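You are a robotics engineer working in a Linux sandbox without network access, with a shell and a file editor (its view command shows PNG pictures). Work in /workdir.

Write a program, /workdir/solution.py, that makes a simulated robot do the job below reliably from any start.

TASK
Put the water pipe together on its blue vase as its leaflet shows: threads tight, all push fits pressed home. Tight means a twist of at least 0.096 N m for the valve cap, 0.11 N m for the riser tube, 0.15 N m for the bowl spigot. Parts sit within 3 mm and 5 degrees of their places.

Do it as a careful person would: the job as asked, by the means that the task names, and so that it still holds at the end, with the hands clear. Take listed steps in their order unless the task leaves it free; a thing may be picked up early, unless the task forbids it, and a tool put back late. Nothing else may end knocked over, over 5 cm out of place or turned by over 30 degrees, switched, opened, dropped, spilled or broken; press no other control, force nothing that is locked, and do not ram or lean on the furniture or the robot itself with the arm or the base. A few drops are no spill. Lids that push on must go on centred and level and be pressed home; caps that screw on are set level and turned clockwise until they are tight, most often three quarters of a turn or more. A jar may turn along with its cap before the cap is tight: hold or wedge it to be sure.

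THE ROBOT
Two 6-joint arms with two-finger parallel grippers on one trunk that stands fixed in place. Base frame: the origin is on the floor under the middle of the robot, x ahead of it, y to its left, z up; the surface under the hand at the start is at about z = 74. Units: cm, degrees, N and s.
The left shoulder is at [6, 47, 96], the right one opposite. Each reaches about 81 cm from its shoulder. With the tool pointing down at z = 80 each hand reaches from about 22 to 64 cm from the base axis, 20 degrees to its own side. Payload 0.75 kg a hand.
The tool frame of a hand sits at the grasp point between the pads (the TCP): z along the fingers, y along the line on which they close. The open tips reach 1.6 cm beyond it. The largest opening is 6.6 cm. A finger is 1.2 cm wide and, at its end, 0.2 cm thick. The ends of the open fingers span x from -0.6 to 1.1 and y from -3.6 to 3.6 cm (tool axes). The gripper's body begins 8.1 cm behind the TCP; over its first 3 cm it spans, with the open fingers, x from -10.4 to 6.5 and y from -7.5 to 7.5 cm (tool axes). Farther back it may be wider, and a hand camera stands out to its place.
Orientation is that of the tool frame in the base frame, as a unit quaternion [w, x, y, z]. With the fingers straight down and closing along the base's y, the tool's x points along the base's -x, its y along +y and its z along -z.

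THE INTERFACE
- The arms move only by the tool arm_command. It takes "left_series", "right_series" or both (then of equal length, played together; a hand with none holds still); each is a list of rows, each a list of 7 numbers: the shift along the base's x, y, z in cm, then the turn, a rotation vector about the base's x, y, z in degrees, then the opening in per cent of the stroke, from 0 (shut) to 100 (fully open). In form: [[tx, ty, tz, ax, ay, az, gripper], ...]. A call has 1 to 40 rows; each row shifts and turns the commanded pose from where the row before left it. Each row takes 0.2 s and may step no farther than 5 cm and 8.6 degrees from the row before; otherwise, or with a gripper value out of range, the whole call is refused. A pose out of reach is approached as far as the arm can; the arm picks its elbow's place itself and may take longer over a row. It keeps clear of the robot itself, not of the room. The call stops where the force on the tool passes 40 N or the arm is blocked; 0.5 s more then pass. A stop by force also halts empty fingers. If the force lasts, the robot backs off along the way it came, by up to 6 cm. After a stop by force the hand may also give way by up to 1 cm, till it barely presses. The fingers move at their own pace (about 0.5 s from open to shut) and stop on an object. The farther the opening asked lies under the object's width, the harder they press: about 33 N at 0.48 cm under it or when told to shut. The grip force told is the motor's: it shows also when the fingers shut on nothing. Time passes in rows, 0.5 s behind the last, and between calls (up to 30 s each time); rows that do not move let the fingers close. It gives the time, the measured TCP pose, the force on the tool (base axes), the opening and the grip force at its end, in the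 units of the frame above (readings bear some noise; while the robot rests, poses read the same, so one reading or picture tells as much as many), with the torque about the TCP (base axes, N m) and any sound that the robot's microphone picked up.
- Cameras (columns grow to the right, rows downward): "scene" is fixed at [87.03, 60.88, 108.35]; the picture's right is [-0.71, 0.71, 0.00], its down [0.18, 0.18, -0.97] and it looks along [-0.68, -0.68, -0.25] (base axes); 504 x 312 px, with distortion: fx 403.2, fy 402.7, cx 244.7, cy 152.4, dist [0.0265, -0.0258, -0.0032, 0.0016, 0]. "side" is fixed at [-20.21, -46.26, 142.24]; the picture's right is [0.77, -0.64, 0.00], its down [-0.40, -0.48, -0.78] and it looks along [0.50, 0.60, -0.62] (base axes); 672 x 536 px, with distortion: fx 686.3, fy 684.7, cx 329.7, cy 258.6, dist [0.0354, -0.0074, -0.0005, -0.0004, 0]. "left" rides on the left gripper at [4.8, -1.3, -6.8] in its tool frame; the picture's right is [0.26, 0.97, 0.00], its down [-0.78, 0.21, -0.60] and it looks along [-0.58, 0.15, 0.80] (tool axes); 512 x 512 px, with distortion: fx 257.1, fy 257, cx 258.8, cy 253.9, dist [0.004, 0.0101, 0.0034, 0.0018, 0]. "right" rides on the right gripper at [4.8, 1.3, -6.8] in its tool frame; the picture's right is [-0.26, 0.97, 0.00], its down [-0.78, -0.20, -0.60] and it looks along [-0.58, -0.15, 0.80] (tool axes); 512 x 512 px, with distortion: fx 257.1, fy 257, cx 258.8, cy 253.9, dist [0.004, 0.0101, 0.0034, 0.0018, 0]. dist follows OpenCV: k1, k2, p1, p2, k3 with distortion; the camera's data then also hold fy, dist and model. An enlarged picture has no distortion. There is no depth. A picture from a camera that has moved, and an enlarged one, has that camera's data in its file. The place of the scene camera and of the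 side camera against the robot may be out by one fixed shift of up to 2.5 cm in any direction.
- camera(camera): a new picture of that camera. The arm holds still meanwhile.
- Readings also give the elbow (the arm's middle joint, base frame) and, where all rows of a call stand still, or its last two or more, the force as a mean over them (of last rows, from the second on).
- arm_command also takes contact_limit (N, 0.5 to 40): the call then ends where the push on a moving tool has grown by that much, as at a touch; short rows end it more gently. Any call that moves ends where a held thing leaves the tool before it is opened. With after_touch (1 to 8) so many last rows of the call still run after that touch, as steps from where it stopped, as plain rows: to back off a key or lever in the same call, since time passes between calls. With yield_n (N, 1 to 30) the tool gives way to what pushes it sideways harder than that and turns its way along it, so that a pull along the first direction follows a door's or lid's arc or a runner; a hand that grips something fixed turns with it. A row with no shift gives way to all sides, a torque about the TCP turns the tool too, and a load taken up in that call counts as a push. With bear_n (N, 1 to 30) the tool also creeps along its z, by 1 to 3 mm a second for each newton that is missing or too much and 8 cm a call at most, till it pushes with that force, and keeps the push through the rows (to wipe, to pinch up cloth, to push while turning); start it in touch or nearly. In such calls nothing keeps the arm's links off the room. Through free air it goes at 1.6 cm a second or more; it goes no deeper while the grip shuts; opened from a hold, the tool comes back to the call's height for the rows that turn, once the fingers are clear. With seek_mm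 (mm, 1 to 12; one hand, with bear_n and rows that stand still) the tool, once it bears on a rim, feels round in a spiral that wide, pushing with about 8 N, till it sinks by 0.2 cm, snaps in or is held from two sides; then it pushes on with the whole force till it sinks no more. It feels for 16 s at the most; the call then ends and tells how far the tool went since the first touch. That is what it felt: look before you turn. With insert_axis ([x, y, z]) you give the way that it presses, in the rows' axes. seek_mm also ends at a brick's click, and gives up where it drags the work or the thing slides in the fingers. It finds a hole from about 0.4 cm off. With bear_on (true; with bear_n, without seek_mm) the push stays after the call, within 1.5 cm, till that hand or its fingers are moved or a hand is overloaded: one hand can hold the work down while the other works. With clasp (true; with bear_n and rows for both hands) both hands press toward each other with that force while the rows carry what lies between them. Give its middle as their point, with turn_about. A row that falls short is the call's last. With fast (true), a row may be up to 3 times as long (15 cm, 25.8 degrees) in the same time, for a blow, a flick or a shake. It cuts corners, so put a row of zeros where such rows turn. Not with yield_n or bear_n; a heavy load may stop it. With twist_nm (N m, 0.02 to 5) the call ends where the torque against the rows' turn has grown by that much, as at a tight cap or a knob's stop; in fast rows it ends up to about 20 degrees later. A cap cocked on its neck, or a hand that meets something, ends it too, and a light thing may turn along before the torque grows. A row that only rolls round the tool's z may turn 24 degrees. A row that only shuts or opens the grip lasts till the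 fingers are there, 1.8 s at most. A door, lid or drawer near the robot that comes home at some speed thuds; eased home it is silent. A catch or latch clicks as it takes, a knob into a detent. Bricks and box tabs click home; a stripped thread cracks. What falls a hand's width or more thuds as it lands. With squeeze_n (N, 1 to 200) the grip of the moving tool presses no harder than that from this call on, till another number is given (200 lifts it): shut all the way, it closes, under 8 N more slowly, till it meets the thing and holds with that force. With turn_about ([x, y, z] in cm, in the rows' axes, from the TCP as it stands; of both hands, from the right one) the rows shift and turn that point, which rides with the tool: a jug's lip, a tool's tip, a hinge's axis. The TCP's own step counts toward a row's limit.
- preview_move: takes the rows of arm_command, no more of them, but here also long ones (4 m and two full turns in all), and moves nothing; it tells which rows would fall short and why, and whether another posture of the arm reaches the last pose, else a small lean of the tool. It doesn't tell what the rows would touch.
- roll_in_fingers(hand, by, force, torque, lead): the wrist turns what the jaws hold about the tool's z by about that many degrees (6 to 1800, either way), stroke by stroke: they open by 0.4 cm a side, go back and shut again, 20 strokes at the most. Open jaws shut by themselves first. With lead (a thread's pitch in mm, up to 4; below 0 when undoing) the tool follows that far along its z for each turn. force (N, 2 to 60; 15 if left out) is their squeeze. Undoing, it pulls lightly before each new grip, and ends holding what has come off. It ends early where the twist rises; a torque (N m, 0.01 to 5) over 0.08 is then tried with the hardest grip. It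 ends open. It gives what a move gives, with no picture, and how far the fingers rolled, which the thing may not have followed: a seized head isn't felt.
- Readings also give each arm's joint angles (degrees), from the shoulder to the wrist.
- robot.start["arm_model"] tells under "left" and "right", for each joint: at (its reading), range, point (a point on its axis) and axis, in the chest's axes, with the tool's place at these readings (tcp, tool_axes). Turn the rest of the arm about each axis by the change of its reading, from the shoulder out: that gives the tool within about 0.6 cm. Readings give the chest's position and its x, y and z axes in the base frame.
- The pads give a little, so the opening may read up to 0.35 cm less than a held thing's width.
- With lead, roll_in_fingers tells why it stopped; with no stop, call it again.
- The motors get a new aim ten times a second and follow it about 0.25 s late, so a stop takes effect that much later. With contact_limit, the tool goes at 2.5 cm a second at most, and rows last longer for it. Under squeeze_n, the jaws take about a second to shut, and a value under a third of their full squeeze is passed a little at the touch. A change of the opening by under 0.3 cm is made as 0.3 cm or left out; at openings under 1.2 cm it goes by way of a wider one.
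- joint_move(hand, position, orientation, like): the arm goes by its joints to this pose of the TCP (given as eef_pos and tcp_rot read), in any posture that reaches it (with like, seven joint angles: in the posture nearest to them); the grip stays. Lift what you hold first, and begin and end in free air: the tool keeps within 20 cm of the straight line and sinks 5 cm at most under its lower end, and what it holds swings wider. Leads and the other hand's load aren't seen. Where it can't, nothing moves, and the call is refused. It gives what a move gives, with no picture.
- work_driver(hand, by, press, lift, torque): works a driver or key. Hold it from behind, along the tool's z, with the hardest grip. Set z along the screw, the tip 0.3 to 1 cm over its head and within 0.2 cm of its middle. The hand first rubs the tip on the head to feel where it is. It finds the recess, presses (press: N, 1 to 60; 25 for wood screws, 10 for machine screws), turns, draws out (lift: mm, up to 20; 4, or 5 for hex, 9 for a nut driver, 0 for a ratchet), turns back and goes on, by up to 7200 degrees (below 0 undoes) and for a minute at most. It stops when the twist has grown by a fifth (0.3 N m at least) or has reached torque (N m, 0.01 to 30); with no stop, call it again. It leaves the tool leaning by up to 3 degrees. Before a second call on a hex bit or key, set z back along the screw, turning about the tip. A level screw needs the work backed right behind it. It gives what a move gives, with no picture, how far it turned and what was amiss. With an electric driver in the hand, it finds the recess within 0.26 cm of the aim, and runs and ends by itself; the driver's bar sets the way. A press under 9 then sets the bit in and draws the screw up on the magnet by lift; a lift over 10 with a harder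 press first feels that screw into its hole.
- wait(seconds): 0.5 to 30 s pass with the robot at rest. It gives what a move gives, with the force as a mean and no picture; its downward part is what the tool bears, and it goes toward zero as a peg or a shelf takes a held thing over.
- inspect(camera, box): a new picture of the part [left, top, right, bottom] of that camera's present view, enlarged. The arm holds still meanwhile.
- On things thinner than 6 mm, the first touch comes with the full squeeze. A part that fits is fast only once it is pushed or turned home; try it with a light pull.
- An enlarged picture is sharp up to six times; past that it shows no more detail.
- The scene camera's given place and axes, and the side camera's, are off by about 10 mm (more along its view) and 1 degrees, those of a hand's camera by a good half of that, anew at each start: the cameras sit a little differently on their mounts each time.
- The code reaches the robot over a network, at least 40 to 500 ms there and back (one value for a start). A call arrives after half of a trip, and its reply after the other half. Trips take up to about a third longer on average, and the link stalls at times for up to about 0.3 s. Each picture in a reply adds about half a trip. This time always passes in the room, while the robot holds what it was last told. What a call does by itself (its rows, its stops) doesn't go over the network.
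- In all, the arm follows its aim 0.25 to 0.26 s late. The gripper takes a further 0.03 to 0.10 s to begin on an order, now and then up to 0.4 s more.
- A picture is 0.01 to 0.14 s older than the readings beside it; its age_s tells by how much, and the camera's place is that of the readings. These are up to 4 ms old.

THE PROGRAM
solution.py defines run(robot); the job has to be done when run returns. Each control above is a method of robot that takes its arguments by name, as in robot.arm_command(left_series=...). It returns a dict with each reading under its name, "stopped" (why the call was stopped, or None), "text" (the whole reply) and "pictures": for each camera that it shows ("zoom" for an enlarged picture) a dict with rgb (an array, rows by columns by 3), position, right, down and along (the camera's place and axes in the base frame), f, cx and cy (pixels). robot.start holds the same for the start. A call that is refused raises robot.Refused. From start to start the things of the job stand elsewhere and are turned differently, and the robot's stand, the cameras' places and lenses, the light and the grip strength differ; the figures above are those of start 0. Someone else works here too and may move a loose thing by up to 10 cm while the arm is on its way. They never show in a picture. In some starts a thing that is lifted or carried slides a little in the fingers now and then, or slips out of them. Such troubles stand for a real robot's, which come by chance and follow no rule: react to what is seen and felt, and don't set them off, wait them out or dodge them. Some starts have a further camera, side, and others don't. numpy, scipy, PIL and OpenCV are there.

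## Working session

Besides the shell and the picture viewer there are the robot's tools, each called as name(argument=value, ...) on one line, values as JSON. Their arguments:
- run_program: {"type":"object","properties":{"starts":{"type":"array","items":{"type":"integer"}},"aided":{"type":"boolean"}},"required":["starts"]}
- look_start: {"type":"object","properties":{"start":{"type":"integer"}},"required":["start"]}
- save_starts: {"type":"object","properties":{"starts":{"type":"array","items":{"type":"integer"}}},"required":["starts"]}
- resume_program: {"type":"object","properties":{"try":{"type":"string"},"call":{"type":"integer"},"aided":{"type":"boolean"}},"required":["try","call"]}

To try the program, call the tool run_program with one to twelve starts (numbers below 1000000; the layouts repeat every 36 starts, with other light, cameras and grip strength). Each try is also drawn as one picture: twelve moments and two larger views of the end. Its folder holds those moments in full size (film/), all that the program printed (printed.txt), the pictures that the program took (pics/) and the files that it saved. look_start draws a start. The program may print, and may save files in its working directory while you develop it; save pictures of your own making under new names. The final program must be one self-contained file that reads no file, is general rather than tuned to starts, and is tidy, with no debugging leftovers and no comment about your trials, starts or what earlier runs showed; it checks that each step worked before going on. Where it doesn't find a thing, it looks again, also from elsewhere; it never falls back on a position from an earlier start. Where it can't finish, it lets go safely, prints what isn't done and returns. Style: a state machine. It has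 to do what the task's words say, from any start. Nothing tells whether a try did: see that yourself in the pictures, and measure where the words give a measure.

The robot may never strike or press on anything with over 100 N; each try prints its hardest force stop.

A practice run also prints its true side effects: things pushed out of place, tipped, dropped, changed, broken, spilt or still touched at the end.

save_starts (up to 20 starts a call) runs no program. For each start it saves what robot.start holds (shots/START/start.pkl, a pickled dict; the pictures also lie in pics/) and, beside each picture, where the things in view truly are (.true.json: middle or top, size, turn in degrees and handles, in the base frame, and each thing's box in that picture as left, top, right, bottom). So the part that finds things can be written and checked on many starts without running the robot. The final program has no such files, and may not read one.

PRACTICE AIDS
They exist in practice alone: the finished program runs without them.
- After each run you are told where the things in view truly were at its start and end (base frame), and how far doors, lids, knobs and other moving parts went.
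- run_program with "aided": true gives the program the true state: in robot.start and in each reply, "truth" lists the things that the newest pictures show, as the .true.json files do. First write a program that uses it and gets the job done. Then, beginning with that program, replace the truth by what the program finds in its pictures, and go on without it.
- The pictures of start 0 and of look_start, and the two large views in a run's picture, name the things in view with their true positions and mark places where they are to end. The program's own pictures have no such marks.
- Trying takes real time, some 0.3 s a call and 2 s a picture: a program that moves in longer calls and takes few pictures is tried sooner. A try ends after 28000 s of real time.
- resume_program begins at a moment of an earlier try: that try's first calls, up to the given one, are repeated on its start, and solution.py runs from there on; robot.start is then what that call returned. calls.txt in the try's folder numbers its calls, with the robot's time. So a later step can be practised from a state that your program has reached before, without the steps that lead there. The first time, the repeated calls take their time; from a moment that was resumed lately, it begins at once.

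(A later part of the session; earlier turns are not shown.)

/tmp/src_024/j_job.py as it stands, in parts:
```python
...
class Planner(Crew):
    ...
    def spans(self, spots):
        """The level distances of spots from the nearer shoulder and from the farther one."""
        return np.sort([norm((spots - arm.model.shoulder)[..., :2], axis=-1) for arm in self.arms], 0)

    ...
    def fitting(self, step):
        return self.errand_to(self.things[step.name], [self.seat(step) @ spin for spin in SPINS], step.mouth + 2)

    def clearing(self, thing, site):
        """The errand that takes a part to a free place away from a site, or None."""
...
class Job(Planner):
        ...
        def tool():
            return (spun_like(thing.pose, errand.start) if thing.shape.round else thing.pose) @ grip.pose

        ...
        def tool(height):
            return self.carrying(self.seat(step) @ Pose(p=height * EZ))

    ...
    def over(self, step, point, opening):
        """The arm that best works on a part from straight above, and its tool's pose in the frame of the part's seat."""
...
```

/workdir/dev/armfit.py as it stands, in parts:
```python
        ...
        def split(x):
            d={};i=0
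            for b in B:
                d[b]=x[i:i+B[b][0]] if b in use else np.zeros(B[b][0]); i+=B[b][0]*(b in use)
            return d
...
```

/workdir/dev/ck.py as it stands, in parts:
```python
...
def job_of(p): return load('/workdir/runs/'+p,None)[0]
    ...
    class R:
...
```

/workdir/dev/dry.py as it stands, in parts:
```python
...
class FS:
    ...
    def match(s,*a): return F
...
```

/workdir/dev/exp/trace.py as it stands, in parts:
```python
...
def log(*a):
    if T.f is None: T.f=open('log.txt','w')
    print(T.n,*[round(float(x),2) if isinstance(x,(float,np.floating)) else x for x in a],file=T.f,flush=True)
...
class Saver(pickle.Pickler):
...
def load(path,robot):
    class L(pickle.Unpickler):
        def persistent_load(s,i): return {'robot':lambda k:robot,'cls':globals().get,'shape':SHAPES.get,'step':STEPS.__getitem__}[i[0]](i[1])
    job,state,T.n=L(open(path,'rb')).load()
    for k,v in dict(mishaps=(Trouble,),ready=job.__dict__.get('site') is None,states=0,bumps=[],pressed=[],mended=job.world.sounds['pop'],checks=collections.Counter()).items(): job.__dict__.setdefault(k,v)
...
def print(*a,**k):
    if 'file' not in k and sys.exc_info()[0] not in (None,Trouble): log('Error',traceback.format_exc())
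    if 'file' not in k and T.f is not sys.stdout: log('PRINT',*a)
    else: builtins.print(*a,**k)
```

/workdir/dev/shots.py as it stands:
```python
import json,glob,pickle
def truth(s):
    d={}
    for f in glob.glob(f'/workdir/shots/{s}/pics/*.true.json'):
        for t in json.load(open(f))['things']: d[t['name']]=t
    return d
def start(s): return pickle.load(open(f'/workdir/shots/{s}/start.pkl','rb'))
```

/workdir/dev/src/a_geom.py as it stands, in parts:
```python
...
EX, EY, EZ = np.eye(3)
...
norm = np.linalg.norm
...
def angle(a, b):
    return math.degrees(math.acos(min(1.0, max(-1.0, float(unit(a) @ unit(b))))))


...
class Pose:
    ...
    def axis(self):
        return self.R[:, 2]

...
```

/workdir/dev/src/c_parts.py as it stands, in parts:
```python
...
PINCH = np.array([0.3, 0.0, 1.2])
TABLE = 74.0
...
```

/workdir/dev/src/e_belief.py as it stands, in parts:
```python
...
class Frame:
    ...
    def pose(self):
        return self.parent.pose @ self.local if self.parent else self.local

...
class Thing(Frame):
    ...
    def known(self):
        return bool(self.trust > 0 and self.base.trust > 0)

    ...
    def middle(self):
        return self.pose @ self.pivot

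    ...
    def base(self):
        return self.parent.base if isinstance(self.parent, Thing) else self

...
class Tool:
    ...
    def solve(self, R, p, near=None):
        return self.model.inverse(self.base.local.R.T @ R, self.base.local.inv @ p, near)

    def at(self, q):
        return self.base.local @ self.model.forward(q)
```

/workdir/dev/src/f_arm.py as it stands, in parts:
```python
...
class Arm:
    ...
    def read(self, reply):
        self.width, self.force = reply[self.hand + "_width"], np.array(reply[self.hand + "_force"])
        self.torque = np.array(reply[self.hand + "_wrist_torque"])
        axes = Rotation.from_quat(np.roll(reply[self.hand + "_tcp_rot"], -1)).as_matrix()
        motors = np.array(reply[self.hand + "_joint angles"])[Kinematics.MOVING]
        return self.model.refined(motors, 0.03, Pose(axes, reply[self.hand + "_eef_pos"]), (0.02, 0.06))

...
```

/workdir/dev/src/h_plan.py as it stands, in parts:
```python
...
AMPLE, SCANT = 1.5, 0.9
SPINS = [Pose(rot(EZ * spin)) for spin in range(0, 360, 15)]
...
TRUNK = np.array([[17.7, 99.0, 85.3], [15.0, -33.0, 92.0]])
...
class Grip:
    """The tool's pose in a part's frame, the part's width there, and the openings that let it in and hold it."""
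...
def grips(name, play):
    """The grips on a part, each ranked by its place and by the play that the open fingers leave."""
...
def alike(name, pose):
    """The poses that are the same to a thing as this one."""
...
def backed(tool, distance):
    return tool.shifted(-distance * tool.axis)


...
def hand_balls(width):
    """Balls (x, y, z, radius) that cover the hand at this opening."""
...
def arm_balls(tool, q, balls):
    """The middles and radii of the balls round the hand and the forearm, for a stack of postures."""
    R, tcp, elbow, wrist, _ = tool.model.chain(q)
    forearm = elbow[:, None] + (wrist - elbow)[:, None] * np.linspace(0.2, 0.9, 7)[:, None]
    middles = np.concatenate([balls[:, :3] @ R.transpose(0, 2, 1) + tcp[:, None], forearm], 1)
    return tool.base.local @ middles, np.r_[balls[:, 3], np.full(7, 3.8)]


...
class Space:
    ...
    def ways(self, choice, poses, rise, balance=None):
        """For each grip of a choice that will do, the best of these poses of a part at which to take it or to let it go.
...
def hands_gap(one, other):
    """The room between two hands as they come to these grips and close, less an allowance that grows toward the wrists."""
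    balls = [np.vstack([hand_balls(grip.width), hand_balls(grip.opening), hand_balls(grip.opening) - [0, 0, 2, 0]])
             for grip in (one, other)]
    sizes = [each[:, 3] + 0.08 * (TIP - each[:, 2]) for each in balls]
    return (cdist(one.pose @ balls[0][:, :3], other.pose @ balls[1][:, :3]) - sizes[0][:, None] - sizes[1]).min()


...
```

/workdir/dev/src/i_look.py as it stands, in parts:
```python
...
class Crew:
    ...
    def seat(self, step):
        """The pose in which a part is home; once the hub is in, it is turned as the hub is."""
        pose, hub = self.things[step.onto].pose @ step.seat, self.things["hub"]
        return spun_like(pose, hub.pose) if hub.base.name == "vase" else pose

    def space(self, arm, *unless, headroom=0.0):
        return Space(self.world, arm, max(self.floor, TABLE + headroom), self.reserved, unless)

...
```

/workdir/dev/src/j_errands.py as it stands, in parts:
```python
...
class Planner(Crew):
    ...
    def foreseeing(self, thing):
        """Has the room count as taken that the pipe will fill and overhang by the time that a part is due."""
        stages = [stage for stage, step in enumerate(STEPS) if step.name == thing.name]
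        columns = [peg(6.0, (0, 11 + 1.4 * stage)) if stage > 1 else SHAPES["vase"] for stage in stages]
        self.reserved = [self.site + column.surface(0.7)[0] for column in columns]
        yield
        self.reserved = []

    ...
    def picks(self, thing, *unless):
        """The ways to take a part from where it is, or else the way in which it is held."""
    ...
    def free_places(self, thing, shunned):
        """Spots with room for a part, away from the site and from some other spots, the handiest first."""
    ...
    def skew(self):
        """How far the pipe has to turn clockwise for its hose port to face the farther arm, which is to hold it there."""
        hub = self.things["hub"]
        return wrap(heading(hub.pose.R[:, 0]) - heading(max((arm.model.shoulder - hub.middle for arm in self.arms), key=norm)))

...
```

```bash
cd /workdir/dev; cat ck.py | head -30; cat > /tmp/t.py <<'E'
import sys; sys.path.insert(0,'/workdir/dev')
from ck import *
import glob
j=job_of('041_start52/ck_0853_choose.pkl')
th=j.things['collar']; print(th.middle, j.site)
step=j.todo[0]
for p in j.picks(th): print(p.arm.hand,round(p.cost,1),angle((p.pose@p.grip.pose).axis,-EZ).__round__(),p.grip.opening)
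with j.foreseeing(th): print(len(j.picks(th)))
print(j.fitting(step)); print(j.clearing(th,th.middle))
print(list(itertools.islice(j.free_places(th,(th.middle,)),10)))
for g in grips('collar',AMPLE): print(round(angle(g.pose.axis,-EZ)),end=' ')
for arm in j.arms:
    print(arm.hand,[(round(angle(w.grip.pose.axis,-EZ)),round(w.cost,1)) for w in j.space(arm,th).ways(grips('collar',AMPLE),[j.seat(step)@s for s in SPINS],step.mouth+2)])
print([(t.name,t.middle.round()) for t in j.world.known() if norm(t.middle-th.middle)<16])
E
python3 /tmp/t.py; W=200 ./rg 041_start54 556 570 | cut -c1-200
```

```text
import glob,os,sys,time
os.environ.setdefault('OPENBLAS_NUM_THREADS','1')
for _f in sorted(glob.glob('/workdir/dev/src/*.py'))+['/workdir/dev/exp/trace.py']: exec(compile(open(_f).read(),_f,'exec'))
T.f=sys.stdout
def job_of(p): return load('/workdir/runs/'+p,None)[0]
import json
def load_pic(path):
    p=json.load(open(path[:-4]+'.json')); p={k:(np.array(v) if isinstance(v,list) else v) for k,v in p.items()}
    p['rgb']=cv2.imread(path)[...,::-1].copy(); return p
def shot_of(job,hand,path):
    class R:
        def inspect(s,**k): return {'pictures':{'zoom':load_pic('/workdir/runs/'+path)}}
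    arm=job.arms[hand]; arm.robot=R(); v=View.of(load_pic('/workdir/runs/'+path)); t=v.pose@arm.tool.mount.inv
    arm.tool.follow(arm.model.inverse(t.R,t.p)[0]); return Shot(job.world,arm,[0])
def draw(view,shape,pose,im=None,col=(0,255,0),blockers=()):
    if im is None: im=view.rgb.copy()
    for u,v in Outline(view,shape,pose,blockers,5).uv: cv2.circle(im,(int(u*16),int(v*16)),12,col,-1,cv2.LINE_AA,4)
    return im
556 pipe val56 bla64 hub?40 hos?40 [31.59 12.27] -118 [31.5 11.9 83.0] -119.0 t0
556 l riser ok 0.52 0.93 1 [31.46 12.24 92.96] t0.3 loc [3.23 -0.01 2.04] TRUE [31.3 11.9 92.9] t0
557 pipe vas58 whi76 val62 bla54 hub60 hos51 [31.59 12.27] -118 [31.5 11.9 83.0] -119.0 t0
557 r riser ok 0.71 0.76 0 [31.47 12.24 92.95] t0.3 loc [3.23 -0.01 2.04] TRUE [31.3 11.9 92.9] t0
558 l 5 [31.57 13.41 92.29] F [-1.7 2.3 2.4] w 0.88 33.2 miss [1.1 1.5 -0.8]
559 l 5 [31.44 13.34 92.34] F [-0.4 3. 0.1] w 0.88 32.8 miss [-0. 0.7 -0.3]
560 l 5 [31.53 13.22 91.7] F [-3.3 2.8 3.8] w 0.88 33.0 miss [0.7 -0.7 1.3]
561 pipe vas59 whi82 val64 bla48 hub59 hos50 [31.6 12.28] -118 [31.5 11.9 83.0] -119.0 t0
561 r riser ok 0.67 0.83 1 [31.66 12.19 92.26] t0.4 loc [3.19 -0.01 1.98] TRUE [31.5 11.9 92.2] t0
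562 l 2 [31.53 13.22 91.7] F [-1.8 2.6 4.3] w 0.88 33.0 miss [0.4 -0.8 2.3]
563 pipe vas57 whi80 val63 bla57 hub61 hos52 [31.6 12.27] -118 [31.5 11.9 83.0] -119.0 t0
563 r riser ok 0.65 0.83 0 [31.66 12.17 92.27] t0.4 loc [3.19 -0.01 1.96] TRUE [31.5 11.9 92.2] t0
564 l 1 [31.53 13.26 91.47] F [-0.2 0.9 2.] w 1.98 0.0 
565 l 8 [28.84 15.71 92.65] F [2.3 -3.7 -4.] w 1.98 0.2 miss [1.1 -1.8 1.4]
566 pipe vas56 whi83 val65 bla59 hub59 hos51 [31.59 12.28] -118 [31.5 11.9 83.0] -119.0 t0
566 r riser ok 0.61 0.87 0 [31.62 12.23 92.25] t0.1 loc [0.02 0.03 11.15] TRUE [31.5 11.9 92.2] t0
566 STATE choose riser 1085s cpu 224 281M
566 STATE fasten riser 1085s cpu 224 281M
566 STATE steady riser 1085s cpu 224 281M
566 PRINT In 'steady': the hands have no room to turn the riser and to hold the hub.
566 STATE recover riser 1085s cpu 224 281M
566 STATE choose riser 1085s cpu 224 281M
567 l 24 [27.38 21.85 103.12] F [0. -1.3 -3.6] w 6.6 0.0 
568 l vase ok 0.6 0.44 2 [31.52 12.38 79.24] t0.1 TRUE [31.5 11.9 79.2] t0
569 l valve cap ok 0.71 1.0 1 [33.42 15.94 88.67] t0.2 loc [-4.11 -0.01 10.76] TRUE [33.5 15.5 88.6] t0
569 l black seal ok 0.61 0.34 2 [29.63 8.62 88.94] t0.2 loc [4.11 -0. 11.14] TRUE [29.5 8.3 88.9] t0
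569 l hub ok 0.52 0.44 1 [31.54 12.26 82.96] t0.2 loc [-0.04 0.03 -6.02] TRUE [31.5 11.9 83.0] t0
569 STATE fasten riser 1094s cpu 232 281M
569 STATE steady riser 1094s cpu 232 281M
569 PRINT In 'steady': the hands have no room to turn the riser and to hold the hub.
569 STATE recover riser 1094s cpu 232 281M
569 STATE choose riser 1094s cpu 232 281M
570 l 16 [27.41 21.81 102.99] F [2.1 -1.8 0.9] w 6.6 0.1 Traceback (most recent call last):
  File "/tmp/t.py", line 4, in <module>
    j=job_of('041_start52/ck_0853_choose.pkl')
  File "/workdir/dev/ck.py", line 5, in job_of
    def job_of(p): return load('/workdir/runs/'+p,None)[0]
                          ~~~~^^^^^^^^^^^^^^^^^^^^^^^^^
  File "/workdir/dev/exp/trace.py", line 83, in load
    job,state,T.n=L(open(path,'rb')).load()
                  ~~~~~~~~~~~~~~~~~~~~~~~^^
AttributeError: Can't get attribute 'Refused' on <module '__main__' from '/tmp/t.py'>
```

```bash
cd /workdir/dev; python3 - <<'E'
p='exp/trace.py'; s=open(p).read()
s=s.replace("    class L(pickle.Unpickler):\n","    class L(pickle.Unpickler):\n        def find_class(s,m,n): return getattr(robot,'Refused',Trouble) if n=='Refused' else super().find_class(m,n)\n")
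open(p,'w').write(s)
E
python3 /tmp/t.py; cat > /tmp/t2.py <<'E'
import sys; sys.path.insert(0,'/workdir/dev')
from ck import *
j=job_of('041_start54/ck_0566_steady.pkl')
step=j.todo[0]; hub=j.things['hub']; z,width=step.pinch
print(hub.middle, j.skew(), j.spans(hub.middle))
bp=[grip for grip in grips("hub", AMPLE) if grip.width > 2.35]
for arm,ways,costs in j.over(step,z,width+SCANT):
    print(arm.hand,costs.round(0))
    holds=j.space(arm.other,hub).ways(bp,[hub.pose],0.0)
    sweep = [Grip(j.seat(step) @ way, width, SCANT) for way in ways]
    for h in holds: print('  hold',round(h.cost,1),(h.grip.pose@PINCH).round(1),h.grip.pose.axis.round(2),[round(hands_gap(h.grip.at(hub.pose),g),1) for g,c in zip(sweep,costs) if c<np.inf])
print([(t.name,t.middle.round()) for t in j.world.known() if norm(t.middle-hub.middle)<22])
E
python3 /tmp/t2.py; grep "HOLD\|STATE swivel" ../runs/041_start54/log.txt
```

```text
[61.51  6.16 75.34] [ 39.06 -11.26  74.  ]
0
None
None
[array([52., 26., 74.]), array([49., 29., 74.]), array([35., 18., 74.]), array([45., 30., 74.]), array([36., 22., 74.]), array([56., 27., 74.]), array([55., 23., 74.]), array([38.,  3., 74.]), array([41., 29., 74.]), array([51., 22., 74.])]
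168 156 144 132 120 108 96 84 72 60 48 36 24 12 0 12 24 36 48 60 72 84 96 108 120 132 144 156 168 180 left [(48, np.float64(3.6)), (84, np.float64(4.2)), (48, np.float64(4.4)), (96, np.float64(4.7)), (36, np.float64(4.9)), (60, np.float64(5.2)), (60, np.float64(5.4)), (72, np.float64(5.5)), (72, np.float64(5.8)), (36, np.float64(6.1)), (84, np.float64(6.6)), (96, np.float64(8.5))]
right [(0, np.float64(1.7)), (12, np.float64(1.8)), (12, np.float64(2.1)), (24, np.float64(2.1)), (24, np.float64(2.4)), (36, np.float64(2.8)), (36, np.float64(2.8)), (48, np.float64(3.3)), (48, np.float64(3.6)), (60, np.float64(3.9)), (60, np.float64(4.2)), (72, np.float64(4.5)), (72, np.float64(5.0)), (84, np.float64(5.2)), (84, np.float64(5.7)), (96, np.float64(6.5)), (96, np.float64(8.5))]
[('collar', array([62.,  6., 75.]))]
[31.59 12.28 82.96] -4.8939031631175 [43.14 64.56]
left [inf  3.  2.  2.  2.  2.  2.  2. inf inf inf inf inf 10.  2.  2.  2.  2.  2. 11. inf inf inf inf]
  hold 2.8 [4.6 0.  9.7] [-0.41  0.   -0.91] [np.float64(-7.0), np.float64(-6.9), np.float64(-6.9), np.float64(-6.9), np.float64(-6.9), np.float64(-6.9), np.float64(-7.0), np.float64(-7.4), np.float64(-7.4), np.float64(-7.8), np.float64(-8.0), np.float64(-7.8), np.float64(-7.4), np.float64(-7.4)]
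  hold 2.9 [4.6 0.  9.7] [-0.59  0.   -0.81] [np.float64(-3.8), np.float64(-4.2), np.float64(-4.3), np.float64(-4.2), np.float64(-4.3), np.float64(-4.2), np.float64(-3.8), np.float64(-5.1), np.float64(-6.5), np.float64(-7.8), np.float64(-8.1), np.float64(-7.8), np.float64(-6.5), np.float64(-5.1)]
  hold 3.8 [4.6 0.  9.7] [-0.21  0.   -0.98] [np.float64(-8.6), np.float64(-8.6), np.float64(-8.6), np.float64(-8.6), np.float64(-8.6), np.float64(-8.6), np.float64(-8.6), np.float64(-8.4), np.float64(-8.4), np.float64(-8.4), np.float64(-9.0), np.float64(-8.4), np.float64(-8.4), np.float64(-8.4)]
  hold 4.6 [4.6 0.  9.7] [-0.59  0.   -0.81] [np.float64(-3.5), np.float64(-4.3), np.float64(-4.2), np.float64(-4.4), np.float64(-4.2), np.float64(-4.3), np.float64(-3.5), np.float64(-3.1), np.float64(-3.0), np.float64(-3.5), np.float64(-3.4), np.float64(-3.5), np.float64(-3.0), np.float64(-3.1)]
  hold 4.7 [4.6 0.  9.7] [-0.87  0.   -0.5 ] [np.float64(0.3), np.float64(-0.1), np.float64(-0.3), np.float64(-0.1), np.float64(-0.3), np.float64(-0.1), np.float64(0.3), np.float64(-1.0), np.float64(-3.1), np.float64(-4.7), np.float64(-5.1), np.float64(-4.7), np.float64(-3.1), np.float64(-1.0)]
  hold 4.9 [0.  0.  9.8] [-0.95  0.   -0.31] [np.float64(-1.2), np.float64(-2.0), np.float64(-2.3), np.float64(-2.1), np.float64(-2.3), np.float64(-2.0), np.float64(-1.2), np.float64(-1.7), np.float64(-3.6), np.float64(-5.1), np.float64(-5.4), np.float64(-5.1), np.float64(-3.6), np.float64(-1.7)]
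  hold 4.9 [0.  0.  9.8] [-0.59  0.   -0.81] [np.float64(-8.3), np.float64(-8.2), np.float64(-8.2), np.float64(-8.1), np.float64(-8.2), np.float64(-8.2), np.float64(-8.3), np.float64(-8.7), np.float64(-8.7), np.float64(-8.7), np.float64(-8.6), np.float64(-8.7), np.float64(-8.7), np.float64(-8.7)]
  hold 5.5 [4.6 0.  9.7] [-0.41  0.   -0.91] [np.float64(-4.5), np.float64(-5.3), np.float64(-5.0), np.float64(-5.4), np.float64(-5.0), np.float64(-5.3), np.float64(-4.5), np.float64(-4.7), np.float64(-4.2), np.float64(-6.1), np.float64(-6.6), np.float64(-6.1), np.float64(-4.2), np.float64(-4.7)]
  hold 5.5 [0.  0.  9.8] [-0.41  0.   -0.91] [np.float64(-8.3), np.float64(-8.4), np.float64(-8.4), np.float64(-8.3), np.float64(-8.4), np.float64(-8.4), np.float64(-8.3), np.float64(-8.6), np.float64(-8.6), np.float64(-8.6), np.float64(-8.8), np.float64(-8.6), np.float64(-8.6), np.float64(-8.6)]
  hold 5.9 [0.  0.  9.8] [-0.51 -0.29 -0.81] [np.float64(-8.2), np.float64(-8.1), np.float64(-8.2), np.float64(-8.2), np.float64(-8.3), np.float64(-8.3), np.float64(-8.4), np.float64(-8.7), np.float64(-8.6), np.float64(-8.7), np.float64(-8.7), np.float64(-8.7), np.float64(-8.6), np.float64(-8.6)]
  hold 6.0 [4.6 0.  9.7] [-0.74  0.   -0.67] [np.float64(-2.0), np.float64(-2.5), np.float64(-2.7), np.float64(-2.6), np.float64(-2.7), np.float64(-2.5), np.float64(-2.0), np.float64(-3.2), np.float64(-5.1), np.float64(-7.3), np.float64(-8.4), np.float64(-7.3), np.float64(-5.1), np.float64(-3.2)]
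  hold 6.3 [0.  0.  9.8] [-0.35 -0.2  -0.91] [np.float64(-8.4), np.float64(-8.3), np.float64(-8.4), np.float64(-8.4), np.float64(-8.3), np.float64(-8.3), np.float64(-8.4), np.float64(-8.6), np.float64(-8.8), np.float64(-8.6), np.float64(-8.6), np.float64(-8.6), np.float64(-8.5), np.float64(-8.5)]
  hold 6.4 [0.  0.  9.8] [-0.74  0.   -0.67] [np.float64(-5.1), np.float64(-5.7), np.float64(-6.1), np.float64(-5.9), np.float64(-6.1), np.float64(-5.7), np.float64(-5.1), np.float64(-5.5), np.float64(-6.8), np.float64(-8.1), np.float64(-8.3), np.float64(-8.1), np.float64(-6.8), np.float64(-5.5)]
  hold 6.4 [0.  0.  9.8] [-0.51  0.29 -0.81] [np.float64(-8.4), np.float64(-8.3), np.float64(-8.3), np.float64(-8.2), np.float64(-8.2), np.float64(-8.1), np.float64(-8.2), np.float64(-8.6), np.float64(-8.6), np.float64(-8.7), np.float64(-8.7), np.float64(-8.7), np.float64(-8.6), np.float64(-8.7)]
  hold 6.7 [4.6 0.  9.7] [-0.74  0.   -0.67] [np.float64(-1.6), np.float64(-2.3), np.float64(-2.4), np.float64(-2.4), np.float64(-2.4), np.float64(-2.3), np.float64(-1.6), np.float64(-1.6), np.float64(-1.9), np.float64(-2.7), np.float64(-2.8), np.float64(-2.7), np.float64(-1.9), np.float64(-1.6)]
  hold 6.8 [0.  0.  9.8] [-0.87  0.   -0.5 ] [np.float64(-3.5), np.float64(-4.3), np.float64(-4.6), np.float64(-4.5), np.float64(-4.6), np.float64(-4.3), np.float64(-3.5), np.float64(-4.2), np.float64(-5.6), np.float64(-7.4), np.float64(-8.3), np.float64(-7.4), np.float64(-5.6), np.float64(-4.2)]
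  hold 7.3 [0.  0.  9.8] [-0.74  0.   -0.67] [np.float64(-4.6), np.float64(-5.8), np.float64(-5.2), np.float64(-5.9), np.float64(-5.2), np.float64(-5.8), np.float64(-4.6), np.float64(-4.4), np.float64(-4.3), np.float64(-3.5), np.float64(-3.8), np.float64(-3.5), np.float64(-4.3), np.float64(-4.4)]
  hold 7.7 [0.  0.  9.8] [-0.35  0.2  -0.91] [np.float64(-8.4), np.float64(-8.3), np.float64(-8.3), np.float64(-8.4), np.float64(-8.4), np.float64(-8.3), np.float64(-8.4), np.float64(-8.5), np.float64(-8.5), np.float64(-8.6), np.float64(-8.6), np.float64(-8.6), np.float64(-8.8), np.float64(-8.6)]
  hold 9.4 [0.  0.  9.8] [-0.87  0.   -0.5 ] [np.float64(-3.2), np.float64(-3.7), np.float64(-3.6), np.float64(-3.8), np.float64(-3.6), np.float64(-3.7), np.float64(-3.2), np.float64(-3.1), np.float64(-2.6), np.float64(-1.9), np.float64(-1.6), np.float64(-1.9), np.float64(-2.6), np.float64(-3.1)]
right [inf inf inf inf inf inf inf inf inf inf inf inf inf inf inf inf inf inf inf inf inf inf inf inf]
  hold 2.8 [4.6 0.  9.7] [-0.21  0.   -0.98] []
  hold 2.8 [-4.6  0.   9.7] [ 0.21  0.   -0.98] []
  hold 2.9 [4.6 0.  9.7] [-0.41  0.   -0.91] []
  hold 3.1 [-4.6  0.   9.7] [ 0.41 -0.   -0.91] []
  hold 3.2 [-4.6  0.   9.7] [ 0.41  0.   -0.91] []
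  hold 3.4 [4.6 0.  9.7] [-0.41  0.   -0.91] []
  hold 3.6 [-4.6  0.   9.7] [ 0.59 -0.   -0.81] []
  hold 3.7 [0.  0.  9.8] [ 0.59  0.   -0.81] []
  hold 3.9 [0.  0.  9.8] [ 0.35  0.2  -0.91] []
  hold 3.9 [4.6 0.  9.7] [-0.59  0.   -0.81] []
  hold 3.9 [-4.6  0.   9.7] [ 0.59  0.   -0.81] []
  hold 4.1 [-4.6  0.   9.7] [ 0.74 -0.   -0.67] []
  hold 4.1 [0.  0.  9.8] [ 0.41  0.   -0.91] []
  hold 4.2 [-4.6  0.   9.7] [ 0.  0. -1.] []
  hold 4.3 [0.  0.  9.8] [ 0.35 -0.2  -0.91] []
  hold 4.3 [0.  0.  9.8] [-0.35  0.2  -0.91] []
  hold 4.3 [4.6 0.  9.7] [-0.59  0.   -0.81] []
  hold 4.4 [0.  0.  9.8] [ 0.74 -0.   -0.67] []
  hold 4.4 [4.6 0.  9.7] [-0.  0. -1.] []
  hold 4.4 [0.  0.  9.8] [ 0.74  0.   -0.67] []
  hold 4.5 [-4.6  0.   9.7] [ 0.74  0.   -0.67] []
  hold 4.6 [0.  0.  9.8] [-0.41  0.   -0.91] []
  hold 4.6 [-4.6  0.   9.7] [ 0.87 -0.   -0.5 ] []
  hold 4.7 [0.  0.  9.8] [ 0.87 -0.   -0.5 ] []
  hold 5.1 [-4.6  0.   9.7] [ 0.87  0.   -0.5 ] []
  hold 5.2 [-4.6  0.   9.7] [ 0.95 -0.   -0.31] []
  hold 5.2 [0.  0.  9.8] [ 0.87  0.   -0.5 ] []
  hold 5.3 [0.  0.  9.8] [ 0.95 -0.   -0.31] []
  hold 5.4 [0.  0.  9.8] [-0.35 -0.2  -0.91] []
  hold 5.4 [0.  0.  9.8] [-0.59  0.   -0.81] []
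  hold 5.5 [0.  0.  9.8] [ 0.51  0.29 -0.81] []
  hold 5.6 [0.  0.  9.8] [-0.74  0.   -0.67] []
  hold 5.8 [0.  0.  9.8] [-0.51  0.29 -0.81] []
  hold 5.8 [0.  0.  9.8] [ 0.51 -0.29 -0.81] []
  hold 5.9 [-4.6  0.   9.7] [ 0.95  0.   -0.31] []
  hold 6.0 [0.  0.  9.8] [ 0.99 -0.   -0.1 ] []
  hold 6.0 [0.  0.  9.8] [ 0.95  0.   -0.31] []
  hold 6.2 [0.  0.  9.8] [-0.74  0.   -0.67] []
  hold 6.2 [4.6 0.  9.7] [-0.74  0.   -0.67] []
  hold 6.4 [4.6 0.  9.7] [-0.74  0.   -0.67] []
  hold 6.5 [-4.6  0.   9.7] [ 0.99  0.   -0.1 ] []
  hold 6.6 [0.  0.  9.8] [-0.87  0.   -0.5 ] []
  hold 6.7 [0.  0.  9.8] [ 0.99  0.   -0.1 ] []
  hold 7.3 [-4.6  0.   9.7] [0.99 0.   0.1 ] []
  hold 7.5 [0.  0.  9.8] [0.99 0.   0.1 ] []
  hold 8.2 [0.  0.  9.8] [-0.51 -0.29 -0.81] []
  hold 8.4 [0.  0.  9.8] [-0.87  0.   -0.5 ] []
  hold 9.4 [-4.6  0.   9.7] [ 0.99 -0.   -0.1 ] []
  hold 13.0 [0.  0.  9.8] [-0.95  0.   -0.31] []
  hold 14.3 [0.  0.  9.8] [ 0.64  0.37 -0.67] []
  hold 15.1 [0.  0.  9.8] [-0.95  0.   -0.31] []
  hold 16.0 [0.  0.  9.8] [ 0.64 -0.37 -0.67] []
[('vase', array([32., 12., 79.])), ('white seal', array([32., 12., 84.])), ('hub', array([32., 12., 83.])), ('ball', array([34., 16., 88.])), ('black seal', array([30.,  9., 89.])), ('valve cap', array([34., 16., 89.])), ('hose spigot', array([30.,  9., 91.])), ('riser', array([32., 12., 92.])), ('bead', array([39.,  2., 75.])), ('bowl spigot', array([39., -6., 75.])), ('head', array([29., -8., 77.])), ('rack', array([44., 16., 78.])), ('block', array([30.,  1., 75.]))]
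226 STATE swivel ball 405s cpu 98 249M
367 HOLD 4.57 [4.6 0.  9.7] [-0.87  0.   -0.5 ] 15
```

```bash
cd /workdir/dev; cat > /tmp/t.py <<'E'
import sys; sys.path.insert(0,'/workdir/dev')
from ck import *
def parts(sp,q,balls):
    self=sp
    points, radii = arm_balls(self.tool, q, balls); z = points[..., 2]
    things = np.minimum(self.tree.query(points, distance_upper_bound=6.5)[0], 6.5)
    as_read = arm_balls(self.tool, q - self.tool.errors[0], balls)[0]
    trunk = norm(np.maximum((self.tool.base.local.inv @ as_read)[:, :, None] * [1, self.tool.model.side, 1] - TRUNK, 0), axis=-1).min(-1)
    floor = z - self.floor - radii
    k=(things-radii)[0].argmin()
    return 'things %.2f at %s trunk %.2f floor %.2f'%((things-radii).min(),points[0,k].round(),(trunk-radii).min(),floor.min())
j=job_of('041_start52/ck_0853_choose.pkl')
th=j.things['collar']; print(th.pose.p,TABLE,angle(th.pose.axis,EZ))
arm=j.arms[0]; sp=j.space(arm,th)
for g in grips('collar',SCANT):
    t=angle(g.pose.axis,-EZ)
    if 15<t<70:
        tools=[p@g.pose for p in alike('collar',th.pose)]
        q,room=arm.tool.solve(np.array([t.R for t in tools]),np.array([t.p for t in tools])); i=room.argmax()
        print(round(t),g.pose.R[2,0].round(2),room[i].round(),parts(sp,q[[i]],hand_balls(round(g.opening,1))))
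j=job_of('041_start54/ck_0566_steady.pkl'); hub=j.things['hub']; arm=j.arms[1]; sp=j.space(arm,hub)
for g in grips('hub',SCANT):
    p=g.pose@PINCH
    if abs(p[0]-4.6)<.1 and g.pose.axis[0]<-.8:
        t=hub.pose@g.pose
        for back in (0,5):
            q,room=arm.tool.solve(t.R[None],backed(t,back).p[None]); print(g.pose.axis.round(2),g.pose.R[2,0].round(2),back,room.round(),q.round(),parts(sp,q,hand_balls(round(g.opening,1))))
E
python3 /tmp/t.py; grep -n "TABLE =\|^PINCH\|^TIP\|TIP =" src/*.py
```

```text
[61.51  6.16 74.04] 74.0 0.09671771301035323
66 0.91 9.0 things -2.52 at [48. 12. 75.] trunk 15.92 floor -4.77
60 0.87 10.0 things -3.04 at [47. 13. 74.] trunk 16.57 floor -3.12
54 0.81 11.0 things -2.07 at [47. 12. 76.] trunk 17.07 floor -1.47
48 0.74 12.0 things -2.85 at [50. 16. 77.] trunk 18.20 floor 0.15
42 0.67 10.0 things -2.00 at [50. 12. 81.] trunk 17.94 floor 0.23
36 0.59 8.0 things -1.76 at [50. 11. 82.] trunk 18.26 floor 0.22
30 0.5 5.0 things -1.89 at [49. 12. 82.] trunk 18.45 floor 0.22
24 0.41 -3.0 things -1.81 at [50. 12. 83.] trunk 17.31 floor 0.21
18 0.31 -23.0 things -1.22 at [51. 15. 85.] trunk 16.65 floor 0.23
18 -0.31 -28.0 things -1.24 at [55. 12. 82.] trunk 16.70 floor 0.22
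24 -0.41 -5.0 things -0.15 at [56. 12. 81.] trunk 17.62 floor 0.19
30 -0.5 4.0 things -0.78 at [56. 12. 80.] trunk 18.92 floor 0.20
36 -0.59 9.0 things -1.34 at [55. 12. 79.] trunk 18.84 floor 0.20
42 -0.67 11.0 things -1.78 at [55. 13. 78.] trunk 18.61 floor 0.20
48 -0.74 12.0 things -2.36 at [54. 12. 84.] trunk 18.30 floor 0.20
54 -0.81 12.0 things -3.52 at [53. 13. 83.] trunk 17.91 floor -0.07
60 -0.87 12.0 things -3.36 at [52. 13. 82.] trunk 17.48 floor -1.10
66 -0.91 10.0 things -3.23 at [49. 16. 82.] trunk 17.02 floor -2.14
[-0.81  0.    0.59] 0.81 0 [-1.] [[  70.   69.   85.    7. -100.  176.]] things -1.31 at [26.  2. 74.] trunk -3.38 floor -5.25
[-0.81  0.    0.59] 0.81 5 [-4.] [[  71.   72.   91.    8. -109.  177.]] things -1.78 at [29. -6. 79.] trunk -3.96 floor -8.19
[-0.87  0.    0.5 ] 0.87 0 [-1.] [[ 70.  65.  91.   8. -96. 176.]] things -0.79 at [26.  2. 73.] trunk -3.80 floor -4.57
[-0.87  0.    0.5 ] 0.87 5 [-2.] [[  71.   67.   98.    9. -105.  177.]] things -1.64 at [29. -5. 78.] trunk -4.00 floor -7.08
[-0.91  0.    0.41] 0.91 0 [-1.] [[ 71.  61.  96.   8. -91. 176.]] things -0.50 at [26.  0. 73.] trunk -3.80 floor -3.75
[-0.91  0.    0.41] 0.91 5 [-3.] [[  72.   62.  104.    9. -100.  178.]] things -1.91 at [29. -6. 79.] trunk -4.00 floor -5.79
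[-0.95  0.    0.31] 0.95 0 [-1.] [[ 71.  57. 100.   9. -85. 176.]] things -0.07 at [25. -1. 74.] trunk -3.75 floor -2.78
[-0.95  0.    0.31] 0.95 5 [-3.] [[ 72.  57. 109.  10. -94. 178.]] things -0.45 at [28. -7. 81.] trunk -4.00 floor -4.33
[-0.98  0.    0.21] 0.98 0 [-1.] [[ 71.  53. 103.   9. -78. 176.]] things 0.66 at [25. -2. 76.] trunk -3.80 floor -1.67
[-0.98  0.    0.21] 0.98 5 [-2.] [[ 72.  52. 114.  10. -87. 177.]] things 1.01 at [28. -7. 82.] trunk -4.00 floor -2.72
[-0.99  0.    0.1 ] 0.99 0 [-1.] [[ 71.  49. 106.  10. -71. 176.]] things 1.35 at [28.  9. 87.] trunk -3.86 floor -0.45
[-0.99  0.    0.1 ] 0.99 5 [-2.] [[ 72.  46. 117.  11. -79. 177.]] things 1.86 at [22. -7. 79.] trunk -4.00 floor -0.98
[-1.  0. -0.] 1.0 0 [-0.] [[ 71.  45. 108.  11. -63. 175.]] things 1.37 at [28.  9. 87.] trunk -3.34 floor 0.88
[-1.  0. -0.] 1.0 5 [-1.] [[ 72.  41. 119.  11. -71. 176.]] things 2.15 at [21. -8. 78.] trunk -3.27 floor 0.88
[-0.99  0.   -0.1 ] 0.99 0 [1.] [[ 71.  41. 109.  11. -54. 174.]] things 1.38 at [23. -4. 80.] trunk -1.84 floor 2.31
[-0.99  0.   -0.1 ] 0.99 5 [-0.] [[ 72.  36. 121.  12. -61. 175.]] things 2.50 at [21. -8. 88.] trunk -3.06 floor 2.82
[-0.98  0.   -0.21] 0.98 0 [2.] [[ 71.  38. 109.  13. -45. 173.]] things 1.38 at [28.  9. 87.] trunk -0.84 floor 3.81
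[-0.98  0.   -0.21] 0.98 5 [1.] [[ 72.  32. 121.  13. -51. 174.]] things 2.50 at [21. -8. 90.] trunk -3.03 floor 4.84
[-0.95  0.   -0.31] 0.95 0 [4.] [[ 71.  35. 108.  15. -36. 171.]] things 1.36 at [28.  9. 87.] trunk -0.72 floor 5.37
[-0.95  0.   -0.31] 0.95 5 [4.] [[ 72.  28. 120.  15. -40. 171.]] things 2.50 at [21. -8. 92.] trunk -2.93 floor 6.91
[-0.91  0.   -0.41] 0.91 0 [8.] [[ 71.  33. 106.  19. -26. 167.]] things 1.35 at [28.  9. 87.] trunk -0.64 floor 6.98
[-0.91  0.   -0.41] 0.91 5 [8.] [[ 72.  25. 117.  19. -29. 167.]] things 2.50 at [21. -7. 94.] trunk -2.40 floor 9.01
[-0.87  0.   -0.5 ] 0.87 0 [17.] [[ 71.  32. 104.  27. -17. 158.]] things 1.33 at [27.  9. 87.] trunk -0.49 floor 8.62
[-0.87  0.   -0.5 ] 0.87 5 [17.] [[ 72.  23. 114.  28. -18. 158.]] things 2.50 at [22. -6. 96.] trunk -0.36 floor 11.11
[-0.81  0.   -0.59] 0.81 0 [39.] [[ 70.  31. 101.  55.  -8. 130.]] things 1.28 at [27.  9. 88.] trunk 0.23 floor 10.26
[-0.81  0.   -0.59] 0.81 5 [47.] [[ 71.  22. 110.  58.  -9. 128.]] things 2.50 at [22. -5. 97.] trunk 1.73 floor 13.20
[-0.81  0.   -0.59] -0.81 0 [39.] [[ 70.  31.  99.  62.  -8. -57.]] things 1.20 at [28.  9. 88.] trunk 2.87 floor 11.68
[-0.81  0.   -0.59] -0.81 5 [49.] [[ 71.  21. 109.  64.  -8. -58.]] things 2.50 at [22. -5. 98.] trunk 3.68 floor 14.61
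[-0.87  0.   -0.5 ] -0.87 0 [39.] [[ 70.  31. 103.  29. -16. -24.]] things 1.25 at [27.  9. 88.] trunk 2.19 floor 10.65
[-0.87  0.   -0.5 ] -0.87 5 [48.] [[ 71.  22. 113.  30. -17. -24.]] things 2.50 at [22. -6. 96.] trunk 2.19 floor 13.14
[-0.91  0.   -0.41] -0.91 0 [37.] [[ 71.  33. 106.  19. -25. -14.]] things 1.31 at [27.  9. 88.] trunk 1.64 floor 9.62
[-0.91  0.   -0.41] -0.91 5 [46.] [[ 72.  24. 117.  20. -28. -14.]] things 2.50 at [21. -7. 94.] trunk 0.73 floor 11.65
[-0.95  0.   -0.31] -0.95 0 [35.] [[ 71.  35. 108.  15. -35. -10.]] things 1.33 at [28.  9. 87.] trunk 0.70 floor 8.60
[-0.95  0.   -0.31] -0.95 5 [43.] [[ 72.  27. 119.  16. -39.  -9.]] things 2.50 at [21. -7. 93.] trunk -0.51 floor 10.14
[-0.98  0.   -0.21] -0.98 0 [33.] [[ 71.  37. 109.  13. -44.  -7.]] things 1.35 at [28.  9. 87.] trunk -0.27 floor 7.59
[-0.98  0.   -0.21] -0.98 5 [39.] [[ 72.  31. 121.  14. -50.  -7.]] things 2.50 at [21. -8. 91.] trunk -0.97 floor 8.63
[-0.99  0.   -0.1 ] -0.99 0 [30.] [[ 71.  40. 109.  12. -53.  -6.]] things 1.37 at [28.  9. 87.] trunk -1.25 floor 6.62
[-0.99  0.   -0.1 ] -0.99 5 [35.] [[ 72.  35. 121.  12. -60.  -5.]] things 2.50 at [21. -8. 89.] trunk -1.11 floor 7.14
[-1.  0.  0.] -1.0 0 [26.] [[ 71.  44. 108.  11. -62.  -5.]] things 1.40 at [28.  9. 87.] trunk -2.74 floor 5.68
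[-1.  0.  0.] -1.0 5 [30.] [[ 72.  40. 120.  11. -70.  -4.]] things 2.50 at [21. -8. 87.] trunk -2.67 floor 5.68
[-0.99  0.    0.1 ] -0.99 0 [22.] [[ 71.  48. 107.  10. -70.  -4.]] things 1.38 at [28.  9. 87.] trunk -3.88 floor 4.80
[-0.99  0.    0.1 ] -0.99 5 [25.] [[ 72.  45. 118.  11. -79.  -3.]] things 2.07 at [24. -4. 81.] trunk -4.00 floor 4.27
[-0.98  0.    0.21] -0.98 0 [18.] [[ 71.  52. 104.   9. -78.  -4.]] things 1.36 at [28.  9. 87.] trunk -3.80 floor 3.98
[-0.98  0.    0.21] -0.98 5 [18.] [[ 72.  50. 115.  10. -87.  -3.]] things 1.59 at [28. -7. 83.] trunk -4.00 floor 2.93
[-0.95  0.    0.31] -0.95 0 [14.] [[ 71.  56. 101.   9. -85.  -4.]] things 1.35 at [28.  9. 87.] trunk -3.80 floor 2.46
[-0.95  0.    0.31] -0.95 5 [11.] [[ 72.  56. 110.  10. -94.  -2.]] things 0.12 at [28. -7. 81.] trunk -4.00 floor 0.91
[-0.91  0.    0.41] -0.91 0 [10.] [[ 71.  60.  97.   8. -91.  -4.]] things 0.75 at [27.  2. 79.] trunk -3.80 floor 0.43
[-0.91  0.    0.41] -0.91 5 [5.] [[  72.   61.  105.    9. -100.   -2.]] things -1.33 at [29. -6. 80.] trunk -4.00 floor -1.61
[-0.87  0.    0.5 ] -0.87 0 [6.] [[ 71.  64.  92.   8. -96.  -4.]] things -0.02 at [28.  3. 78.] trunk -3.80 floor -1.51
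[-0.87  0.    0.5 ] -0.87 5 [-0.] [[  72.   66.   99.    9. -105.   -3.]] things -1.73 at [29. -6. 79.] trunk -4.00 floor -4.02
[-0.81  0.    0.59] -0.81 0 [2.] [[  70.   68.   86.    7. -101.   -4.]] things -0.44 at [28.  4. 78.] trunk -3.51 floor -3.35
[-0.81  0.    0.59] -0.81 5 [-4.] [[  71.   71.   93.    8. -109.   -3.]] things -1.77 at [29. -6. 79.] trunk -4.00 floor -6.29
src/c_parts.py:7:TIP = 1.6
src/c_parts.py:8:PINCH = np.array([0.3, 0.0, 1.2])
src/c_parts.py:9:TABLE = 74.0
```

```bash
cd /workdir/dev; cat > /tmp/s.py <<'E'
import glob,re,numpy as np,collections
out=collections.defaultdict(list)
for f in sorted(glob.glob('/workdir/runs/04[01]_start*/log.txt')+glob.glob('/workdir/runs/038_start*/log.txt')):
    for l in open(f):
        m=re.match(r'(\d+)\s+FOUND \w (.+?) ([\d.]+) weak ([\d.]+) \[(.*?)\] t([\d.]+)(?: TRUE \[(.*?)\])?',l)
        if m and m.group(2) not in('rack','block'):
            p=np.array(m.group(5).split(),float); t=np.array(m.group(7).split(','),float) if m.group(7) else None
            ok=t is not None and np.linalg.norm(p-t)<5
            out[m.group(2),ok].append((float(m.group(3)),float(m.group(4)),f[14:25],int(m.group(1)),p.round()))
for (n,ok),v in sorted(out.items()):
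    if ok: print(n,len(v),'score',np.percentile([x[0] for x in v],[0,10,50]).round(2),'weak',np.percentile([x[1] for x in v],[0,10,50]).round(2), [x[:2] for x in sorted(v,key=lambda x:x[0])[:6]] if n in('riser','hub','hose spigot') else '')
    else: print('  FALSE',n,v)
E
python3 /tmp/s.py | cut -c1-420; cat dry.py | head -80; cat dry36.py; cat d36
```

```text
ball 32 score [0.78 0.82 0.86] weak [0.71 0.78 0.84] 
bead 32 score [0.63 0.69 0.79] weak [0.56 0.62 0.75] 
black seal 32 score [0.7  0.75 0.8 ] weak [0.65 0.68 0.76] 
bowl spigot 36 score [0.59 0.64 0.73] weak [0.51 0.59 0.67] 
collar 35 score [0.51 0.67 0.74] weak [0.41 0.62 0.7 ] 
dish 31 score [0.72 0.77 0.84] weak [0.66 0.72 0.78] 
head 33 score [0.72 0.75 0.78] weak [0.61 0.67 0.7 ] 
hose spigot 37 score [0.44 0.46 0.54] weak [0.32 0.38 0.45] [(0.44, 0.32), (0.45, 0.35), (0.45, 0.37), (0.46, 0.39), (0.46, 0.34), (0.47, 0.43)]
hub 41 score [0.44 0.5  0.55] weak [0.39 0.45 0.5 ] [(0.44, 0.39), (0.48, 0.47), (0.49, 0.43), (0.49, 0.45), (0.5, 0.45), (0.5, 0.45)]
  FALSE lid [(0.47, 0.42, '040_start43', 44, array([24., -3., 76.]))]
lid 34 score [0.63 0.69 0.74] weak [0.58 0.6  0.69] 
orange seal 32 score [0.73 0.76 0.8 ] weak [0.7  0.72 0.77] 
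  FALSE riser [(0.65, 0.38, '040_start38', 25, array([68.,  2., 75.])), (0.51, 0.35, '041_start51', 63, array([ 71., -14.,  75.]))]
riser 36 score [0.44 0.5  0.58] weak [0.32 0.42 0.48] [(0.44, 0.32), (0.48, 0.46), (0.49, 0.42), (0.49, 0.4), (0.5, 0.47), (0.5, 0.44)]
valve cap 37 score [0.58 0.67 0.75] weak [0.49 0.6  0.68] 
vase 32 score [0.56 0.59 0.63] weak [0.4  0.49 0.55] 
white seal 33 score [0.76 0.78 0.84] weak [0.66 0.73 0.79] 
"""Dry run from a checkpoint: perfect arms, no pictures."""
from ck import *
import ck
G=ck.__dict__
def play(arm,aims,pace,**k):
    T.n+=1; arm.aim=aims[-1]; m=arm.tool.motors
    if sys._getframe(1).f_code.co_name=='lean': arm.sounds['snap']+=1; return
    for _ in range(4): m=m+arm.aim-arm.lead(m)
    arm.tool.follow(m); e=JJ.errand
    arm.width=max(arm.opening,(lambda g:g.closing or g.width or 1)(sys._getframe(2).f_locals['grip']) if sys._getframe(2).f_code.co_name=='grasp' else arm.width if arm.busy else 0)
    if sys._getframe(2).f_code.co_name=='screw' and not arm.opening: arm.width=JJ.todo[0].pinch[1]
    arm.torque=np.array([0,0,.4*(arm.opening==0)])
Arm.play=play
class F: score=.8; share=.9
Crew.look=lambda *a: F
def lap(s,*a):
    if sys._getframe(1).f_code.co_name=='in_place': s.attach(s.todo[0],0,.02,.3)
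    return True,F
Crew.look_at_pipe=lap
class FS:
    def __init__(s,*a): pass
    def match(s,*a): return F
    def tint(s,*a): return 1
G['Shot']=FS
Crew.search=lambda *a:0
class R: Refused=KeyError
G['save']=lambda *a:0
if __name__=='__main__':
    JJ,state=load('/workdir/runs/'+sys.argv[1],R()); JJ.robot=R()
    traced(JJ,getattr(JJ,sys.argv[2] if len(sys.argv)>2 else state))
"""Dry runs seeded from the truth: dry36.py starts..."""
import dry,io,contextlib as cl
from dry import *
from shots import truth,start
class RB:
    Refused=KeyError
    def __init__(s,st): s.start=st
def seed(s):
    j=Job(RB(start(s))); Tt=truth(s); rng=np.random.default_rng(s); b=np.array(Tt['valve ball']['centre'])*[1,1,0]+74*EZ
    def put(n,p): j.things[n].put(p,variances(.1,1)); j.things[n].trust=1; j.things[n].sightings=[EZ]
    put('rack',Pose(p=b)); put('block',Pose(p=b+[-13.5,-14.5,0])); put('leaflet',Pose(p=b+[31.5,-18,0]))
    for n,t in sorted(Tt.items(),key=lambda x:x[0] in('riser tube','bowl spigot')):
        if n not in NAME: continue
        n=NAME[n]; tree=j.space(j.arms[0]).tree; c=[]
        for k in range(12):
            h={'hub':t['yaw']-90,'hose spigot':t['yaw']}.get(n,rng.uniform(0,360))
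            R=rot(EZ*h)@rot(EY*t['tilt'])@rot(EZ*(100 if n=='hub' else 0)); p=Pose(R,t['centre']-R@SHAPES[n].middle)
            c.append((min(tree.query(cloud(n,p))[0].min(),1),p))
        put(n,max(c,key=first)[1])
    j.floor=TABLE; j.fence(); return j
def fa(s,t): t.trust=1
Crew.find_again=fa
if __name__=='__main__':
  for s in map(int,sys.argv[1:]):
    j=dry.JJ=seed(s); o=io.StringIO(); t0=time.process_time()
    with cl.redirect_stdout(o): T.f=o; traced(j,j.arrange)
    L=o.getvalue().split('\n'); open(f'/tmp/dry_{s}.txt','w').write(o.getvalue())
    er=[l.split('ERRAND ')[1] for l in L if 'ERRAND' in l]; big=[' '.join(re.match(r'\w+ ([a-z ]+) (\d+)',e).groups()) for e in er if float(re.search(r'\d+\.\d+',e)[0])>14]
    builtins.print(s,f'{time.process_time()-t0:.0f}s',j.things['vase'].pose.p[:2].round(),'down',sum('STATE set_down' in l for l in L),'tug',sum('STATE tug' in l for l in L),'offer',sum('STATE offer' in l for l in L),big,collections.Counter(l[:70] for l in L if l.startswith(("In '","Not")) or 'Error' in l).most_common(),flush=True)
#!/bin/bash
# d36 [starts]: dry runs, two at a time
cd /workdir/dev; echo ${@:-$(seq 0 35)} | xargs -n 3 -P 2 python3 dry36.py > /tmp/a.txt 2>&1; sort -n /tmp/a.txt | cut -c1-230
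```

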